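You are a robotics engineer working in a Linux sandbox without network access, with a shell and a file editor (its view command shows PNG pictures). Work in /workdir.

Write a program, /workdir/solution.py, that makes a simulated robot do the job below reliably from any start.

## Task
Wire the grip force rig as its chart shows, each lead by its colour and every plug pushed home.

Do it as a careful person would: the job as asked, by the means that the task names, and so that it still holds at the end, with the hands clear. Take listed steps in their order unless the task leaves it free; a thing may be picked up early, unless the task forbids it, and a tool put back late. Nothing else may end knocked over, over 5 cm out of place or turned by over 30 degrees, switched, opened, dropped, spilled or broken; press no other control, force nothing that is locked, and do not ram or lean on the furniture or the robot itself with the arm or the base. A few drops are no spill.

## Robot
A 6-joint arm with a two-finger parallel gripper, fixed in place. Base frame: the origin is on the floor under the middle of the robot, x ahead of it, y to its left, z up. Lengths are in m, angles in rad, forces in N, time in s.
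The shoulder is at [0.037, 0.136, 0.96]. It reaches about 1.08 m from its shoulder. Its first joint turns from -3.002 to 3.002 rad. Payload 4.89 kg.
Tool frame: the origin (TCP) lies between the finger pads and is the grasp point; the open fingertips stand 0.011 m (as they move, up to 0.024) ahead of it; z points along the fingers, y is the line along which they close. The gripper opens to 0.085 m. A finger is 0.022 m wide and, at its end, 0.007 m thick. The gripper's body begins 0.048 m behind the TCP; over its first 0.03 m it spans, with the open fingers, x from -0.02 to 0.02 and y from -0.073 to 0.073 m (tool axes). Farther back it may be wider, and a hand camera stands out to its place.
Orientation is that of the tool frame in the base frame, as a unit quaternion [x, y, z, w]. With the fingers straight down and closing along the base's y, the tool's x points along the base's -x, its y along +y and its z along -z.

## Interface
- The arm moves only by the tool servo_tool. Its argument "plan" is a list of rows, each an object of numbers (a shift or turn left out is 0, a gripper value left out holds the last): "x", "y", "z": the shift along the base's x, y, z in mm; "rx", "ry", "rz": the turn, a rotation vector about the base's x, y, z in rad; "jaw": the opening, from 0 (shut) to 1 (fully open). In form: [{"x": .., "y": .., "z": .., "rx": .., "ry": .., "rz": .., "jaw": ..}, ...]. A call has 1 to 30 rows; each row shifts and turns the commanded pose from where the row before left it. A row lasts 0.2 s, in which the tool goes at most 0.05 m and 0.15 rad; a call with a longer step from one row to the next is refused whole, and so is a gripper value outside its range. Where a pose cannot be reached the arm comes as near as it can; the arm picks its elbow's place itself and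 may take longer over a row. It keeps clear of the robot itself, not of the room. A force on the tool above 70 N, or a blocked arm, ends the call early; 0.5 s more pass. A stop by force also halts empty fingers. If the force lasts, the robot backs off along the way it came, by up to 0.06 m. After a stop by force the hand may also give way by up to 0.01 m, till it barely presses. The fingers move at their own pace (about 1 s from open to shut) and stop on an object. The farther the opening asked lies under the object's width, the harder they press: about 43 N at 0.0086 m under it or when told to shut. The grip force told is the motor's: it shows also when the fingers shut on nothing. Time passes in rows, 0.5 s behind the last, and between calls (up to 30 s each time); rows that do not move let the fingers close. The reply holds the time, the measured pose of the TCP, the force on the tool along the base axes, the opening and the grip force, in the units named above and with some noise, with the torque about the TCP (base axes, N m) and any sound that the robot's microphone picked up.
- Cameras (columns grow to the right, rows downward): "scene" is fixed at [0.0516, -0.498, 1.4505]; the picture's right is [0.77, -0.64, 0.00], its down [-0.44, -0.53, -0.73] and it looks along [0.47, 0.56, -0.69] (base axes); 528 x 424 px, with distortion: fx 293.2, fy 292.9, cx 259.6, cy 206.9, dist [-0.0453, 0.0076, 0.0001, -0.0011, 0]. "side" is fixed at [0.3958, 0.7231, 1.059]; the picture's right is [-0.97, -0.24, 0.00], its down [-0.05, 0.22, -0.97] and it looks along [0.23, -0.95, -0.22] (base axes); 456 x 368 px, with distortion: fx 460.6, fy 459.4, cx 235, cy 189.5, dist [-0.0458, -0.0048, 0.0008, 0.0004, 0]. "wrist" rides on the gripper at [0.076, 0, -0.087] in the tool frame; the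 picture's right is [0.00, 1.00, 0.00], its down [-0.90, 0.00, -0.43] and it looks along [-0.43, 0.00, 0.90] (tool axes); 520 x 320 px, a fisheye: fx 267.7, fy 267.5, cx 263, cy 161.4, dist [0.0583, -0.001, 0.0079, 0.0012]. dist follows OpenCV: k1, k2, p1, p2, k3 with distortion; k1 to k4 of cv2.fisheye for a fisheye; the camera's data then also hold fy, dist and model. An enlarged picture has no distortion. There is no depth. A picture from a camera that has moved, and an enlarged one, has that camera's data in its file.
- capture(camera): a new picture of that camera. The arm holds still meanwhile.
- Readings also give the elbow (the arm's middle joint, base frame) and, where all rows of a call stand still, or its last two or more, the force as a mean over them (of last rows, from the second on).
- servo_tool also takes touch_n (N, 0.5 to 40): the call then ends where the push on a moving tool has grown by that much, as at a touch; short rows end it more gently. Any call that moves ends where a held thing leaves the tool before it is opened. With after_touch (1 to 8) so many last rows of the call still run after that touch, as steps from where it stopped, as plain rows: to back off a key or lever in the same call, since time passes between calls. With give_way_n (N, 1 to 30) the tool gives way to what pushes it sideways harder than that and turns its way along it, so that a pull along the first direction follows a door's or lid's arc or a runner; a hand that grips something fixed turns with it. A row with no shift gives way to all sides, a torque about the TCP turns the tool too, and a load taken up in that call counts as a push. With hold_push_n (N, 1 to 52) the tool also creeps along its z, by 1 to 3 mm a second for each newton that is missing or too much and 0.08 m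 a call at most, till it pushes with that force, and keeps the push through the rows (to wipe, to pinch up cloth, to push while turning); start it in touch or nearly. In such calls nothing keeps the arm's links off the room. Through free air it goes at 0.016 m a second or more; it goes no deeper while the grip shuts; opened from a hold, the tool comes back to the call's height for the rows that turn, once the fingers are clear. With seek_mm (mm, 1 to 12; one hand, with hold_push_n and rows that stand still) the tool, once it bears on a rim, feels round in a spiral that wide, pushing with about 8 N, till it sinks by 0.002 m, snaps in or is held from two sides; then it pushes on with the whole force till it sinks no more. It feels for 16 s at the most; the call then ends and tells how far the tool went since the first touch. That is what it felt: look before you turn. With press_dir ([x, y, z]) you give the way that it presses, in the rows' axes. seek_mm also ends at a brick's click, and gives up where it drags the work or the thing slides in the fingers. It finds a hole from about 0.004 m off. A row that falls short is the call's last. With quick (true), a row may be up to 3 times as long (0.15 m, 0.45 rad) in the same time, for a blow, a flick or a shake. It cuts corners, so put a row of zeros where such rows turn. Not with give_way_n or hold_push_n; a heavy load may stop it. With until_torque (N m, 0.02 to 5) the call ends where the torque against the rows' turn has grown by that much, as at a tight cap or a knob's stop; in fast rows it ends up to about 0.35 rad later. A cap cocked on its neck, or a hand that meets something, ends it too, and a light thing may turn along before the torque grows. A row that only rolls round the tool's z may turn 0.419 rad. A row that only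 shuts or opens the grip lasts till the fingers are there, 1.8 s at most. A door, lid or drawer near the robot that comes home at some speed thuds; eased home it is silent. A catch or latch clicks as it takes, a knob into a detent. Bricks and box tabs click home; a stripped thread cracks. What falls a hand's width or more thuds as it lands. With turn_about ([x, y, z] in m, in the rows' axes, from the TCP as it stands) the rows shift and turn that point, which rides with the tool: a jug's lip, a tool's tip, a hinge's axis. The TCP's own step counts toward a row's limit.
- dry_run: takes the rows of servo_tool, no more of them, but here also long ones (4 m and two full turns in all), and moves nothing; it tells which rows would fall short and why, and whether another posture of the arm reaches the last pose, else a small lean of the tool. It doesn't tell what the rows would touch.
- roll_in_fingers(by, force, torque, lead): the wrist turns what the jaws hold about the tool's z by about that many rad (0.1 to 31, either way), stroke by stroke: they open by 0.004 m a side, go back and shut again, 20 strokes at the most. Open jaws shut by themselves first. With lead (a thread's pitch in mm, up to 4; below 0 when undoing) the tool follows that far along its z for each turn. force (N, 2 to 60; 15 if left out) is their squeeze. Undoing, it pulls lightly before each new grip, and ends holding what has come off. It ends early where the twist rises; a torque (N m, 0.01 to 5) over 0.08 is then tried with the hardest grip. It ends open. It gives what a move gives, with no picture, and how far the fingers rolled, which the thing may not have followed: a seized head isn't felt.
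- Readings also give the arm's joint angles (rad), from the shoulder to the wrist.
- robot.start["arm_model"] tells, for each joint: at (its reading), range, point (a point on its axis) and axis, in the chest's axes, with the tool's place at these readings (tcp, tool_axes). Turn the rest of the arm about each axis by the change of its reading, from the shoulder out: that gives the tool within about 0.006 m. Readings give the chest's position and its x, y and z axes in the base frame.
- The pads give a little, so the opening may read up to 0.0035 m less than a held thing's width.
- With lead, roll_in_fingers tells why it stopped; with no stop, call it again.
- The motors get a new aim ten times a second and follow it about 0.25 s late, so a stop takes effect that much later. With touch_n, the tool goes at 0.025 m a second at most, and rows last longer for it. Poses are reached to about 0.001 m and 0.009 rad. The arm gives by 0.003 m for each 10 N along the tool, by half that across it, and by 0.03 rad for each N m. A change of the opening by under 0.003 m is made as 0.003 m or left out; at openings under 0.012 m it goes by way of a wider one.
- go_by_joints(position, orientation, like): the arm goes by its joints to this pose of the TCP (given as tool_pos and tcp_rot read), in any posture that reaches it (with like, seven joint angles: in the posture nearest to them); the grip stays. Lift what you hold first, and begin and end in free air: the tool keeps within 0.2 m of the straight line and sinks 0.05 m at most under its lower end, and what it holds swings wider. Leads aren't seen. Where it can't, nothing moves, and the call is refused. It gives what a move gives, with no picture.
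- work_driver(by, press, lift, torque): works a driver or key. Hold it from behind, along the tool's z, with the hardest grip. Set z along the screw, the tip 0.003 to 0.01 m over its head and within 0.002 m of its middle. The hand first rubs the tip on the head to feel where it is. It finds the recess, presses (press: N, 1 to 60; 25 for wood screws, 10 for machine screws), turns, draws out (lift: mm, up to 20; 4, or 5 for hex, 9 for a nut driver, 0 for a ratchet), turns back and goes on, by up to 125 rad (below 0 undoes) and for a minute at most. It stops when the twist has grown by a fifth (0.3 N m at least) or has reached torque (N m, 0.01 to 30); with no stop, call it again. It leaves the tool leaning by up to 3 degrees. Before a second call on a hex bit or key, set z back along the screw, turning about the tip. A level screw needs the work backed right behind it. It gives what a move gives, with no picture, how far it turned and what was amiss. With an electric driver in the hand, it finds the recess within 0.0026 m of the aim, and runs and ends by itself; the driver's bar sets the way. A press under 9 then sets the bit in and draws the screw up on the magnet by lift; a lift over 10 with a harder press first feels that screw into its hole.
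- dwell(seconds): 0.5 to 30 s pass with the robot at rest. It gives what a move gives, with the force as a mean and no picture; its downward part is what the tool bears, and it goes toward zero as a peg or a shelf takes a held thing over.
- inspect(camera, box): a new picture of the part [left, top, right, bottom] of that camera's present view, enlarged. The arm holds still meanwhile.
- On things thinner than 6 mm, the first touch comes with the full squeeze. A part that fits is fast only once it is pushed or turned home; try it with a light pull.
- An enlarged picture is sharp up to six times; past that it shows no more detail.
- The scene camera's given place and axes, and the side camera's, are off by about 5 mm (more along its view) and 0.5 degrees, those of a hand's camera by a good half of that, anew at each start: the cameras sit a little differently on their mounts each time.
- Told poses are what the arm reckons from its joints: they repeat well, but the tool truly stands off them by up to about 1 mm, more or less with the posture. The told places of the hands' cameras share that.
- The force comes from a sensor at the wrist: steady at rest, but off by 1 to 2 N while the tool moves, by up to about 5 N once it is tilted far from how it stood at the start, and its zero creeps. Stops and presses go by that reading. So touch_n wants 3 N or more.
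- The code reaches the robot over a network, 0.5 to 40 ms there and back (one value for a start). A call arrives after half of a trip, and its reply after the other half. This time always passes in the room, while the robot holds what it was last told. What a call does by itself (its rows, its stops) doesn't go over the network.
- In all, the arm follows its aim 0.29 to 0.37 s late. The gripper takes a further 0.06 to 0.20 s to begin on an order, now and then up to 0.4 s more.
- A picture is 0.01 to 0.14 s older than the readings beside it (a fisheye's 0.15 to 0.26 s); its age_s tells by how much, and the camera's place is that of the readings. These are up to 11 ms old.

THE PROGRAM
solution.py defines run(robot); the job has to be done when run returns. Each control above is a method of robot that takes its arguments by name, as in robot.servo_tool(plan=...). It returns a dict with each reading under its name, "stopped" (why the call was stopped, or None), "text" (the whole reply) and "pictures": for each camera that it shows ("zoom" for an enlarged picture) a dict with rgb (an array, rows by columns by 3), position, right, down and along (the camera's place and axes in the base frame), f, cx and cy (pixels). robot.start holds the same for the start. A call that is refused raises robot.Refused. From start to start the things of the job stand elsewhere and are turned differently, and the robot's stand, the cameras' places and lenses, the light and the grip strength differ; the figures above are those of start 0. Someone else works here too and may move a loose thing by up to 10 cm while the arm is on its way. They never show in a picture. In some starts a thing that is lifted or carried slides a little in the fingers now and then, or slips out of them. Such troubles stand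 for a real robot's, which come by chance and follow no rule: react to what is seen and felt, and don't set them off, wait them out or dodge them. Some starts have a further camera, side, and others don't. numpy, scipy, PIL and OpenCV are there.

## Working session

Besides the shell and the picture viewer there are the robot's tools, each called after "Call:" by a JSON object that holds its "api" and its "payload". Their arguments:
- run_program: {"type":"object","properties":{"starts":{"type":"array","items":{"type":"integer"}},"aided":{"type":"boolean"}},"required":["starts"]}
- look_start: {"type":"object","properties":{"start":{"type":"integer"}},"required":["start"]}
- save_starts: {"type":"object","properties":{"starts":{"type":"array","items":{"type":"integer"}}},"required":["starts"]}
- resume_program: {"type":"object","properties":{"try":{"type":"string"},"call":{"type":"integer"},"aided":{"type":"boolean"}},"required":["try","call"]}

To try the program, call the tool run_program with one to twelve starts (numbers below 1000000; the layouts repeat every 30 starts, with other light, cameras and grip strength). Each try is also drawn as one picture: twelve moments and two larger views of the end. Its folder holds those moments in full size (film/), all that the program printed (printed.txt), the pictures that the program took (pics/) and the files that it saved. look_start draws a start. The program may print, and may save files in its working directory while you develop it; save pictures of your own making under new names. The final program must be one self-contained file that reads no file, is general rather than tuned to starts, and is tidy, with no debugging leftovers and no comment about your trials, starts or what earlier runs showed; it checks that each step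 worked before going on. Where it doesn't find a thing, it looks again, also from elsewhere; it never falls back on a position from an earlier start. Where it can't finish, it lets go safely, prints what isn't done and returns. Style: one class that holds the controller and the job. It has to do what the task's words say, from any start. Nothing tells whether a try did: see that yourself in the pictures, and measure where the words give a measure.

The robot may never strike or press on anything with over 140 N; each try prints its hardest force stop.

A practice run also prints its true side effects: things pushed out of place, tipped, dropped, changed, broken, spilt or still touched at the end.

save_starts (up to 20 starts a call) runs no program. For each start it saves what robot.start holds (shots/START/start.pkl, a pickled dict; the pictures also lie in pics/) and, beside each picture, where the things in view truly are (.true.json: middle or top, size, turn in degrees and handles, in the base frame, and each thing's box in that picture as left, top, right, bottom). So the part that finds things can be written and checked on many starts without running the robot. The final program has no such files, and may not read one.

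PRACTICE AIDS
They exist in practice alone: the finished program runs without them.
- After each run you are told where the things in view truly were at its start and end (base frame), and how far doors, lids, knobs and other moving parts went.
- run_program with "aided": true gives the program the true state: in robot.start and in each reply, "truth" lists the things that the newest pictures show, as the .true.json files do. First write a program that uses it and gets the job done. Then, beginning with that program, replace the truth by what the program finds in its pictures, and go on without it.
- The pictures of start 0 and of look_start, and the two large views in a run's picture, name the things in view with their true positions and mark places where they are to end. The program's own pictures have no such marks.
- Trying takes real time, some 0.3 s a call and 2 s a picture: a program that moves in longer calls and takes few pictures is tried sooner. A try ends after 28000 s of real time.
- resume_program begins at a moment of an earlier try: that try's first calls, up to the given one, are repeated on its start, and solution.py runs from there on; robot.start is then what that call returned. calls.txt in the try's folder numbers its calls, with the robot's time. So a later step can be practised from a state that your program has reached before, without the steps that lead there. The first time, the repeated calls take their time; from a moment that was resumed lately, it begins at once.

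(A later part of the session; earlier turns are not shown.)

Call:
{"api": "run_program", "payload": {"starts": [100,101,102,103,104,105,106,107,108,109,110,111], "aided": false}}

```text
start 100: the program ran to its end; ended at 786 s after 430 calls; force stops 0; side effects: none; picture: runs/021_start100/film.png
truly, at the start (base frame, m): black lead middle [0.688, 0.048, 0.744]; black plug middle [0.778, 0.108, 0.746], turned -83.0 degrees; black plug middle [0.777, 0.02, 0.747], turned -74.0 degrees; grey lead middle [0.657, -0.053, 0.746]; grey plug middle [0.75, -0.035, 0.745], turned -113.0 degrees; grey plug middle [0.735, -0.129, 0.745], turned -107.0 degrees; red lead middle [0.727, -0.285, 0.743]; red plug middle [0.788, -0.205, 0.746], turned -59.0 degrees; red plug middle [0.838, -0.291, 0.746], turned -59.0 degrees; blue lead middle [0.649, -0.429, 0.743]; blue plug middle [0.711, -0.342, 0.746], turned -64.0 degrees; blue plug middle [0.755, -0.432, 0.746], turned -64.0 degrees; yellow lead middle [0.699, -0.58, 0.743]; yellow plug middle [0.798, -0.542, 0.746], turned -97.0 degrees; yellow plug middle [0.785, -0.641, 0.746], turned -97.0 degrees
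truly, at the end (base frame, m): black lead middle [0.776, 0.008, 0.766]; black plug middle [0.85, 0.115, 0.778], turned -89.0 degrees; black plug middle [0.849, -0.1, 0.779], turned -91.0 degrees; grey lead middle [0.764, -0.072, 0.767]; grey plug middle [0.85, 0.005, 0.778], turned -89.0 degrees; grey plug middle [0.85, -0.15, 0.778], turned -90.0 degrees; red lead middle [0.765, -0.264, 0.764]; red plug middle [0.852, -0.2, 0.778], turned -90.0 degrees; red plug middle [0.852, -0.345, 0.778], turned -90.0 degrees; blue lead middle [0.769, -0.342, 0.768]; blue plug middle [0.852, -0.25, 0.779], turned -90.0 degrees; blue plug middle [0.852, -0.435, 0.778], turned -90.0 degrees; yellow lead middle [0.76, -0.536, 0.763]; yellow plug middle [0.852, -0.489, 0.778], turned -90.0 degrees; yellow plug middle [0.852, -0.582, 0.778], turned -90.0 degrees; wiring chart middle [1.112, -0.195, 0.873], turned -83.0 degrees

start 101: the program ran to its end; ended at 863 s after 471 calls; force stops 0; side effects: none; picture: runs/021_start101/film.png
truly, at the start (base frame, m): black lead middle [0.699, 0.062, 0.743]; black plug middle [0.742, 0.157, 0.746], turned -53.0 degrees; black plug middle [0.802, 0.078, 0.746], turned -53.0 degrees; grey lead middle [0.688, -0.078, 0.744]; grey plug middle [0.78, -0.03, 0.745], turned -91.0 degrees; grey plug middle [0.778, -0.13, 0.745], turned -91.0 degrees; red lead middle [0.737, -0.142, 0.743]; red plug middle [0.822, -0.078, 0.746], turned -81.0 degrees; red plug middle [0.838, -0.177, 0.746], turned -81.0 degrees; blue lead middle [0.72, -0.252, 0.743]; blue plug middle [0.82, -0.218, 0.746], turned -99.0 degrees; blue plug middle [0.804, -0.316, 0.746], turned -99.0 degrees; yellow lead middle [0.729, -0.493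, 0.743]; yellow plug middle [0.807, -0.42, 0.746], turned -75.0 degrees; yellow plug middle [0.833, -0.517, 0.746], turned -75.0 degrees
truly, at the end (base frame, m): black lead middle [0.776, 0.107, 0.767]; black plug middle [0.85, 0.215, 0.778], turned -90.0 degrees; black plug middle [0.85, 0.0, 0.778], turned -91.0 degrees; grey lead middle [0.764, 0.028, 0.767]; grey plug middle [0.85, 0.105, 0.778], turned -90.0 degrees; grey plug middle [0.85, -0.05, 0.779], turned -90.0 degrees; red lead middle [0.764, -0.173, 0.762]; red plug middle [0.852, -0.1, 0.778], turned -90.0 degrees; red plug middle [0.852, -0.245, 0.778], turned -90.0 degrees; blue lead middle [0.771, -0.242, 0.764]; blue plug middle [0.852, -0.15, 0.778], turned -91.0 degrees; blue plug middle [0.852, -0.335, 0.778], turned -90.0 degrees; yellow lead middle [0.76, -0.436, 0.763]; yellow plug middle [0.852, -0.389, 0.778], turned -90.0 degrees; yellow plug middle [0.852, -0.482, 0.778], turned -90.0 degrees

start 102: the program ran to its end; ended at 847 s after 453 calls; force stops 0; side effects: none; picture: runs/021_start102/film.png
truly, at the start (base frame, m): black lead middle [0.651, 0.114, 0.743]; black plug middle [0.743, 0.164, 0.746], turned -90.0 degrees; black plug middle [0.742, 0.064, 0.746], turned -90.0 degrees; grey lead middle [0.757, 0.076, 0.745]; grey plug middle [0.857, 0.13, 0.745], turned -103.0 degrees; grey plug middle [0.834, 0.032, 0.745], turned -103.0 degrees; red lead middle [0.767, 0.065, 0.743]; red plug middle [0.873, 0.079, 0.746], turned -110.0 degrees; red plug middle [0.838, -0.015, 0.746], turned -110.0 degrees; blue lead middle [0.733, -0.188, 0.743]; blue plug middle [0.839, -0.193, 0.746], turned -121.0 degrees; blue plug middle [0.787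, -0.279, 0.746], turned -121.0 degrees; yellow lead middle [0.714, -0.392, 0.743]; yellow plug middle [0.82, -0.378, 0.746], turned -111.0 degrees; yellow plug middle [0.784, -0.472, 0.746], turned -111.0 degrees
truly, at the end (base frame, m): black lead middle [0.824, 0.158, 0.77]; black plug middle [0.9, 0.265, 0.778], turned -89.0 degrees; black plug middle [0.899, 0.05, 0.779], turned -91.0 degrees; grey lead middle [0.819, 0.062, 0.763]; grey plug middle [0.9, 0.155, 0.778], turned -90.0 degrees; grey plug middle [0.9, 0.0, 0.778], turned -90.0 degrees; red lead middle [0.813, -0.121, 0.765]; red plug middle [0.902, -0.05, 0.778], turned -90.0 degrees; red plug middle [0.902, -0.195, 0.778], turned -90.0 degrees; blue lead middle [0.819, -0.192, 0.764]; blue plug middle [0.902, -0.1, 0.778], turned -89.0 degrees; blue plug middle [0.902, -0.285, 0.778], turned -91.0 degrees; yellow lead middle [0.81, -0.386, 0.763]; yellow plug middle [0.902, -0.339, 0.778], turned -90.0 degrees; yellow plug middle [0.902, -0.432, 0.778], turned -90.0 degrees

start 103: the program ran to its end; ended at 874 s after 477 calls; force stops 0; side effects: none; picture: runs/021_start103/film.png
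truly, at the start (base frame, m): black lead middle [0.667, 0.1, 0.743]; black plug middle [0.771, 0.102, 0.746], turned -118.0 degrees; black plug middle [0.725, 0.013, 0.746], turned -118.0 degrees; grey lead middle [0.625, -0.161, 0.744]; grey plug middle [0.721, -0.118, 0.745], turned -94.0 degrees; grey plug middle [0.71, -0.218, 0.745], turned -94.0 degrees; red lead middle [0.648, -0.204, 0.743]; red plug middle [0.749, -0.172, 0.746], turned -100.0 degrees; red plug middle [0.732, -0.27, 0.746], turned -101.0 degrees; blue lead middle [0.553, -0.325, 0.743]; blue plug middle [0.658, -0.316, 0.746], turned -114.0 degrees; blue plug middle [0.618, -0.408, 0.746], turned -114.0 degrees; yellow lead middle [0.635, -0.61, 0.743]; yellow plug middle [0.694, -0.522, 0.746], turned -62.0 degrees; yellow plug middle [0.741, -0.611, 0.746], turned -62.0 degrees
truly, at the end (base frame, m): black lead middle [0.726, 0.008, 0.765]; black plug middle [0.8, 0.115, 0.778], turned -89.0 degrees; black plug middle [0.8, -0.1, 0.778], turned -91.0 degrees; grey lead middle [0.715, -0.07, 0.764]; grey plug middle [0.8, 0.005, 0.778], turned -90.0 degrees; grey plug middle [0.8, -0.15, 0.779], turned -90.0 degrees; red lead middle [0.714, -0.272, 0.764]; red plug middle [0.802, -0.2, 0.778], turned -90.0 degrees; red plug middle [0.802, -0.345, 0.778], turned -90.0 degrees; blue lead middle [0.723, -0.343, 0.759]; blue plug middle [0.802, -0.25, 0.778], turned -90.0 degrees; blue plug middle [0.802, -0.435, 0.778], turned -90.0 degrees; yellow lead middle [0.71, -0.536, 0.764]; yellow plug middle [0.802, -0.489, 0.778], turned -90.0 degrees; yellow plug middle [0.802, -0.582, 0.778], turned -90.0 degrees; wiring chart middle [1.074, -0.252, 0.873], turned -104.0 degrees

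start 104: the program ran to its end; ended at 851 s after 458 calls; force stops 0; side effects: none; picture: runs/021_start104/film.png
truly, at the start (base frame, m): black lead middle [0.58, 0.101, 0.744]; black plug middle [0.676, 0.136, 0.746], turned -101.0 degrees; black plug middle [0.663, 0.034, 0.746], turned -101.0 degrees; grey lead middle [0.593, 0.011, 0.743]; grey plug middle [0.666, 0.086, 0.745], turned -76.0 degrees; grey plug middle [0.696, -0.013, 0.745], turned -73.0 degrees; red lead middle [0.583, -0.104, 0.743]; red plug middle [0.686, -0.079, 0.746], turned -104.0 degrees; red plug middle [0.661, -0.176, 0.746], turned -104.0 degrees; blue lead middle [0.617, -0.323, 0.744]; blue plug middle [0.667, -0.237, 0.746], turned -67.0 degrees; blue plug middle [0.733, -0.327, 0.746], turned -67.0 degrees; yellow lead middle [0.595, -0.336, 0.743]; yellow plug middle [0.699, -0.298, 0.746], turned -95.0 degrees; yellow plug middle [0.678, -0.395, 0.746], turned -96.0 degrees
truly, at the end (base frame, m): black lead middle [0.675, 0.108, 0.768]; black plug middle [0.75, 0.215, 0.778], turned -89.0 degrees; black plug middle [0.75, 0.0, 0.778], turned -91.0 degrees; grey lead middle [0.665, 0.027, 0.763]; grey plug middle [0.75, 0.105, 0.778], turned -89.0 degrees; grey plug middle [0.75, -0.05, 0.778], turned -90.0 degrees; red lead middle [0.667, -0.17, 0.76]; red plug middle [0.752, -0.1, 0.778], turned -90.0 degrees; red plug middle [0.752, -0.245, 0.778], turned -90.0 degrees; blue lead middle [0.669, -0.242, 0.767]; blue plug middle [0.752, -0.15, 0.778], turned -90.0 degrees; blue plug middle [0.752, -0.335, 0.778], turned -91.0 degrees; yellow lead middle [0.66, -0.436, 0.764]; yellow plug middle [0.752, -0.389, 0.778], turned -90.0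 degrees; yellow plug middle [0.752, -0.482, 0.778], turned -90.0 degrees; wiring chart middle [1.05, -0.225, 0.873], turned -101.0 degrees

start 105: the program ran to its end; ended at 822 s after 448 calls; force stops 0; side effects: none; picture: runs/021_start105/film.png
truly, at the start (base frame, m): black lead middle [0.637, 0.23, 0.743]; black plug middle [0.727, 0.281, 0.746], turned -89.0 degrees; black plug middle [0.729, 0.181, 0.746], turned -89.0 degrees; grey lead middle [0.659, -0.049, 0.744]; grey plug middle [0.732, 0.025, 0.745], turned -73.0 degrees; grey plug middle [0.761, -0.07, 0.745], turned -73.0 degrees; red lead middle [0.655, 0.029, 0.743]; red plug middle [0.755, 0.069, 0.746], turned -96.0 degrees; red plug middle [0.741, -0.03, 0.746], turned -94.0 degrees; blue lead middle [0.622, -0.248, 0.743]; blue plug middle [0.72, -0.207, 0.746], turned -96.0 degrees; blue plug middle [0.71, -0.307, 0.746], turned -96.0 degrees; yellow lead middle [0.666, -0.429, 0.743]; yellow plug middle [0.747, -0.361, 0.746], turned -79.0 degrees; yellow plug middle [0.767, -0.459, 0.746], turned -78.0 degrees
truly, at the end (base frame, m): black lead middle [0.726, 0.157, 0.766]; black plug middle [0.8, 0.264, 0.778], turned -88.0 degrees; black plug middle [0.8, 0.05, 0.778], turned -91.0 degrees; grey lead middle [0.716, 0.077, 0.76]; grey plug middle [0.8, 0.154, 0.778], turned -88.0 degrees; grey plug middle [0.8, 0.0, 0.777], turned -92.0 degrees; red lead middle [0.713, -0.122, 0.766]; red plug middle [0.802, -0.05, 0.778], turned -90.0 degrees; red plug middle [0.802, -0.195, 0.778], turned -90.0 degrees; blue lead middle [0.719, -0.192, 0.765]; blue plug middle [0.802, -0.1, 0.778], turned -89.0 degrees; blue plug middle [0.802, -0.285,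 0.778], turned -91.0 degrees; yellow lead middle [0.71, -0.386, 0.764]; yellow plug middle [0.802, -0.339, 0.778], turned -90.0 degrees; yellow plug middle [0.802, -0.432, 0.778], turned -90.0 degrees; wiring chart middle [1.059, -0.188, 0.873], turned -99.0 degrees

start 106: the program ran to its end; ended at 780 s after 438 calls; force stops 0; side effects: none; picture: runs/021_start106/film.png
truly, at the start (base frame, m): black lead middle [0.631, 0.151, 0.743]; black plug middle [0.726, 0.195, 0.746], turned -94.0 degrees; black plug middle [0.719, 0.095, 0.746], turned -94.0 degrees; grey lead middle [0.71, -0.015, 0.743]; grey plug middle [0.797, 0.042, 0.745], turned -86.0 degrees; grey plug middle [0.805, -0.058, 0.745], turned -85.0 degrees; red lead middle [0.656, -0.143, 0.743]; red plug middle [0.759, -0.116, 0.746], turned -103.0 degrees; red plug middle [0.736, -0.213, 0.746], turned -103.0 degrees; blue lead middle [0.645, -0.295, 0.743]; blue plug middle [0.747, -0.264, 0.746], turned -101.0 degrees; blue plug middle [0.727, -0.362, 0.746], turned -101.0 degrees; yellow lead middle [0.698, -0.558, 0.743]; yellow plug middle [0.776, -0.487, 0.746], turned -76.0 degrees; yellow plug middle [0.801, -0.584, 0.746], turned -76.0 degrees
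truly, at the end (base frame, m): black lead middle [0.775, 0.058, 0.77]; black plug middle [0.85, 0.165, 0.778], turned -89.0 degrees; black plug middle [0.85, -0.05, 0.779], turned -90.0 degrees; grey lead middle [0.765, -0.022, 0.764]; grey plug middle [0.85, 0.055, 0.778], turned -90.0 degrees; grey plug middle [0.85, -0.1, 0.778], turned -90.0 degrees; red lead middle [0.763, -0.222, 0.765]; red plug middle [0.852, -0.15, 0.778], turned -90.0 degrees; red plug middle [0.852, -0.295, 0.778], turned -90.0 degrees; blue lead middle [0.769, -0.292, 0.765]; blue plug middle [0.852, -0.2, 0.778], turned -90.0 degrees; blue plug middle [0.852, -0.385, 0.778], turned -91.0 degrees; yellow lead middle [0.76, -0.486, 0.763]; yellow plug middle [0.852, -0.439, 0.778], turned -90.0 degrees; yellow plug middle [0.852, -0.532, 0.778], turned -90.0 degrees; wiring chart middle [1.161, -0.213, 0.873], turned -82.0 degrees

start 107: the program ran to its end; ended at 835 s after 463 calls; force stops 0; side effects: none; picture: runs/021_start107/film.png
truly, at the start (base frame, m): black lead middle [0.717, 0.167, 0.743]; black plug middle [0.761, 0.261, 0.746], turned -53.0 degrees; black plug middle [0.821, 0.181, 0.746], turned -53.0 degrees; grey lead middle [0.615, -0.026, 0.743]; grey plug middle [0.709, 0.017, 0.745], turned -94.0 degrees; grey plug middle [0.704, -0.075, 0.745], turned -90.0 degrees; red lead middle [0.728, 0.007, 0.743]; red plug middle [0.833, 0.015, 0.746], turned -113.0 degrees; red plug middle [0.794, -0.076, 0.746], turned -114.0 degrees; blue lead middle [0.638, -0.283, 0.743]; blue plug middle [0.719, -0.209, 0.746], turned -70.0 degrees; blue plug middle [0.734, -0.301, 0.746], turned -69.0 degrees; yellow lead middle [0.69, -0.4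, 0.743]; yellow plug middle [0.795, -0.389, 0.746], turned -110.0 degrees; yellow plug middle [0.76, -0.478, 0.746], turned -113.0 degrees
truly, at the end (base frame, m): black lead middle [0.776, 0.157, 0.766]; black plug middle [0.85, 0.265, 0.778], turned -90.0 degrees; black plug middle [0.85, 0.05, 0.778], turned -91.0 degrees; grey lead middle [0.764, 0.077, 0.766]; grey plug middle [0.85, 0.155, 0.778], turned -89.0 degrees; grey plug middle [0.85, 0.0, 0.778], turned -90.0 degrees; red lead middle [0.763, -0.122, 0.766]; red plug middle [0.852, -0.05, 0.778], turned -90.0 degrees; red plug middle [0.852, -0.195, 0.778], turned -90.0 degrees; blue lead middle [0.769, -0.192, 0.765]; blue plug middle [0.852, -0.1, 0.778], turned -89.0 degrees; blue plug middle [0.852, -0.285, 0.778], turned -91.0 degrees; yellow lead middle [0.76, -0.385, 0.764]; yellow plug middle [0.852, -0.339, 0.778], turned -90.0 degrees; yellow plug middle [0.852, -0.432, 0.778], turned -90.0 degrees

start 108: the program ran to its end; ended at 788 s after 433 calls; force stops 0; side effects: none; picture: runs/021_start108/film.png
truly, at the start (base frame, m): black lead middle [0.738, 0.224, 0.743]; black plug middle [0.83, 0.273, 0.746], turned -90.0 degrees; black plug middle [0.829, 0.173, 0.746], turned -90.0 degrees; grey lead middle [0.649, 0.11, 0.743]; grey plug middle [0.752, 0.129, 0.745], turned -108.0 degrees; grey plug middle [0.72, 0.034, 0.745], turned -108.0 degrees; red lead middle [0.74, -0.073, 0.743]; red plug middle [0.829, -0.014, 0.746], turned -84.0 degrees; red plug middle [0.837, -0.114, 0.746], turned -84.0 degrees; blue lead middle [0.695, -0.241, 0.743]; blue plug middle [0.784, -0.183, 0.746], turned -85.0 degrees; blue plug middle [0.792, -0.283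, 0.746], turned -85.0 degrees; yellow lead middle [0.676, -0.452, 0.743]; yellow plug middle [0.757, -0.384, 0.746], turned -78.0 degrees; yellow plug middle [0.778, -0.482, 0.746], turned -78.0 degrees
truly, at the end (base frame, m): black lead middle [0.776, 0.159, 0.767]; black plug middle [0.85, 0.265, 0.778], turned -90.0 degrees; black plug middle [0.85, 0.05, 0.779], turned -91.0 degrees; grey lead middle [0.764, 0.078, 0.767]; grey plug middle [0.85, 0.155, 0.778], turned -90.0 degrees; grey plug middle [0.85, 0.0, 0.778], turned -90.0 degrees; red lead middle [0.766, -0.119, 0.759]; red plug middle [0.852, -0.05, 0.778], turned -90.0 degrees; red plug middle [0.852, -0.195, 0.778], turned -90.0 degrees; blue lead middle [0.769, -0.192, 0.766]; blue plug middle [0.851, -0.1, 0.778], turned -90.0 degrees; blue plug middle [0.852, -0.285, 0.778], turned -90.0 degrees; yellow lead middle [0.76, -0.386, 0.763]; yellow plug middle [0.852, -0.339, 0.778], turned -90.0 degrees; yellow plug middle [0.852, -0.432, 0.778], turned -90.0 degrees; wiring chart middle [1.149, -0.172, 0.873], turned -86.0 degrees

start 109: the program ran to its end; ended at 961 s after 501 calls; force stops 0; side effects: none; picture: runs/021_start109/film.png
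truly, at the start (base frame, m): black lead middle [0.616, 0.132, 0.743]; black plug middle [0.697, 0.198, 0.746], turned -80.0 degrees; black plug middle [0.714, 0.099, 0.746], turned -80.0 degrees; grey lead middle [0.638, -0.056, 0.743]; grey plug middle [0.736, -0.02, 0.745], turned -101.0 degrees; grey plug middle [0.719, -0.12, 0.745], turned -95.0 degrees; red lead middle [0.629, -0.138, 0.744]; red plug middle [0.71, -0.07, 0.746], turned -79.0 degrees; red plug middle [0.732, -0.17, 0.746], turned -77.0 degrees; blue lead middle [0.587, -0.36, 0.743]; blue plug middle [0.631, -0.264, 0.746], turned -53.0 degrees; blue plug middle [0.692, -0.344, 0.746], turned -53.0 degrees; yellow lead middle [0.495, -0.445, 0.743]; yellow plug middle [0.569, -0.369, 0.746], turned -73.0 degrees; yellow plug middle [0.599, -0.464, 0.746], turned -73.0 degrees
truly, at the end (base frame, m): black lead middle [0.675, 0.107, 0.767]; black plug middle [0.75, 0.215, 0.778], turned -89.0 degrees; black plug middle [0.75, 0.0, 0.778], turned -91.0 degrees; grey lead middle [0.664, 0.027, 0.766]; grey plug middle [0.75, 0.105, 0.778], turned -90.0 degrees; grey plug middle [0.75, -0.05, 0.778], turned -90.0 degrees; red lead middle [0.664, -0.172, 0.763]; red plug middle [0.752, -0.1, 0.778], turned -90.0 degrees; red plug middle [0.752, -0.245, 0.778], turned -90.0 degrees; blue lead middle [0.669, -0.243, 0.766]; blue plug middle [0.752, -0.15, 0.778], turned -90.0 degrees; blue plug middle [0.752, -0.335, 0.778], turned -91.0 degrees; yellow lead middle [0.66, -0.436, 0.763]; yellow plug middle [0.752, -0.389, 0.778], turned -90.0 degrees; yellow plug middle [0.752, -0.482, 0.778], turned -90.0 degrees

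start 110: the program ran to its end; ended at 785 s after 439 calls; force stops 0; side effects: none; picture: runs/021_start110/film.png
truly, at the start (base frame, m): black lead middle [0.594, 0.11, 0.743]; black plug middle [0.683, 0.164, 0.746], turned -87.0 degrees; black plug middle [0.688, 0.064, 0.746], turned -87.0 degrees; grey lead middle [0.703, -0.088, 0.743]; grey plug middle [0.739, 0.01, 0.745], turned -47.0 degrees; grey plug middle [0.804, -0.065, 0.745], turned -51.0 degrees; red lead middle [0.702, -0.141, 0.745]; red plug middle [0.806, -0.13, 0.746], turned -113.0 degrees; red plug middle [0.773, -0.221, 0.746], turned -111.0 degrees; blue lead middle [0.622, -0.292, 0.743]; blue plug middle [0.727, -0.282, 0.746], turned -112.0 degrees; blue plug middle [0.689, -0.374, 0.746], turned -112.0 degrees; yellow lead middle [0.626, -0.523, 0.743]; yellow plug middle [0.707, -0.454, 0.746], turned -78.0 degrees; yellow plug middle [0.729, -0.552, 0.746], turned -77.0 degrees
truly, at the end (base frame, m): black lead middle [0.775, 0.058, 0.769]; black plug middle [0.85, 0.165, 0.778], turned -90.0 degrees; black plug middle [0.85, -0.05, 0.778], turned -90.0 degrees; grey lead middle [0.765, -0.023, 0.763]; grey plug middle [0.85, 0.055, 0.778], turned -90.0 degrees; grey plug middle [0.85, -0.1, 0.778], turned -90.0 degrees; red lead middle [0.764, -0.223, 0.762]; red plug middle [0.852, -0.15, 0.778], turned -90.0 degrees; red plug middle [0.852, -0.295, 0.778], turned -90.0 degrees; blue lead middle [0.769, -0.293, 0.766]; blue plug middle [0.852, -0.2, 0.778], turned -89.0 degrees; blue plug middle [0.852, -0.385, 0.778], turned -90.0 degrees; yellow lead middle [0.76, -0.486, 0.764]; yellow plug middle [0.852, -0.439, 0.778], turned -90.0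 degrees; yellow plug middle [0.852, -0.532, 0.778], turned -90.0 degrees

start 111: the program ran to its end; ended at 798 s after 425 calls; force stops 0; side effects: none; picture: runs/021_start111/film.png
truly, at the start (base frame, m): black lead middle [0.657, 0.145, 0.743]; black plug middle [0.761, 0.154, 0.746], turned -113.0 degrees; black plug middle [0.721, 0.062, 0.746], turned -113.0 degrees; grey lead middle [0.745, -0.086, 0.743]; grey plug middle [0.836, -0.034, 0.745], turned -89.0 degrees; grey plug middle [0.837, -0.134, 0.745], turned -89.0 degrees; red lead middle [0.672, -0.269, 0.743]; red plug middle [0.747, -0.194, 0.746], turned -73.0 degrees; red plug middle [0.777, -0.29, 0.746], turned -73.0 degrees; blue lead middle [0.732, -0.408, 0.743]; blue plug middle [0.822, -0.352, 0.746], turned -86.0 degrees; blue plug middle [0.829, -0.452, 0.746], turned -86.0 degrees; yellow lead middle [0.682, -0.576, 0.743]; yellow plug middle [0.755, -0.499, 0.746], turned -72.0 degrees; yellow plug middle [0.786, -0.594, 0.746], turned -72.0 degrees
truly, at the end (base frame, m): black lead middle [0.775, 0.008, 0.769]; black plug middle [0.85, 0.115, 0.778], turned -90.0 degrees; black plug middle [0.85, -0.1, 0.778], turned -91.0 degrees; grey lead middle [0.765, -0.072, 0.763]; grey plug middle [0.85, 0.005, 0.778], turned -89.0 degrees; grey plug middle [0.85, -0.15, 0.778], turned -91.0 degrees; red lead middle [0.763, -0.272, 0.764]; red plug middle [0.852, -0.2, 0.778], turned -90.0 degrees; red plug middle [0.852, -0.345, 0.778], turned -90.0 degrees; blue lead middle [0.774, -0.337, 0.763]; blue plug middle [0.852, -0.25, 0.778], turned -90.0 degrees; blue plug middle [0.851, -0.434, 0.778], turned -92.0 degrees; yellow lead middle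 [0.76, -0.535, 0.764]; yellow plug middle [0.852, -0.489, 0.778], turned -90.0 degrees; yellow plug middle [0.852, -0.582, 0.778], turned -90.0 degrees; wiring chart middle [1.112, -0.213, 0.873], turned -86.0 degrees
```

```bash
cd /workdir && md5sum solution.py && mkdir -p old/src021 && cp src/* old/src021/ && cp solution.py old/final021.py && ls runs | tail -14 && ls runs/021_start109 && for d in runs/021_*; do echo "$d printed: $(wc -c < $d/printed.txt) $(head -c 300 $d/printed.txt)"; done; head -5 runs/021_start109/calls.txt | cut -c1-250
```

```text
af74b9ab7e0793120097be0c1c802194  solution.py
020_start69
020_start72
021_start100
021_start101
021_start102
021_start103
021_start104
021_start105
021_start106
021_start107
021_start108
021_start109
021_start110
021_start111
calls.txt
film
film.png
pics
printed.txt
solution.py
runs/021_start100 printed: 0 
runs/021_start101 printed: 0 
runs/021_start102 printed: 0 
runs/021_start103 printed: 0 
runs/021_start104 printed: 0 
runs/021_start105 printed: 0 
runs/021_start106 printed: 0 
runs/021_start107 printed: 0 
runs/021_start108 printed: 0 
runs/021_start109 printed: 0 
runs/021_start110 printed: 0 
runs/021_start111 printed: 0 
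1 3.9 s servo_tool
2 4.0 s capture
3 7.3 s servo_tool
4 7.3 s capture
5 10.1 s servo_tool
```

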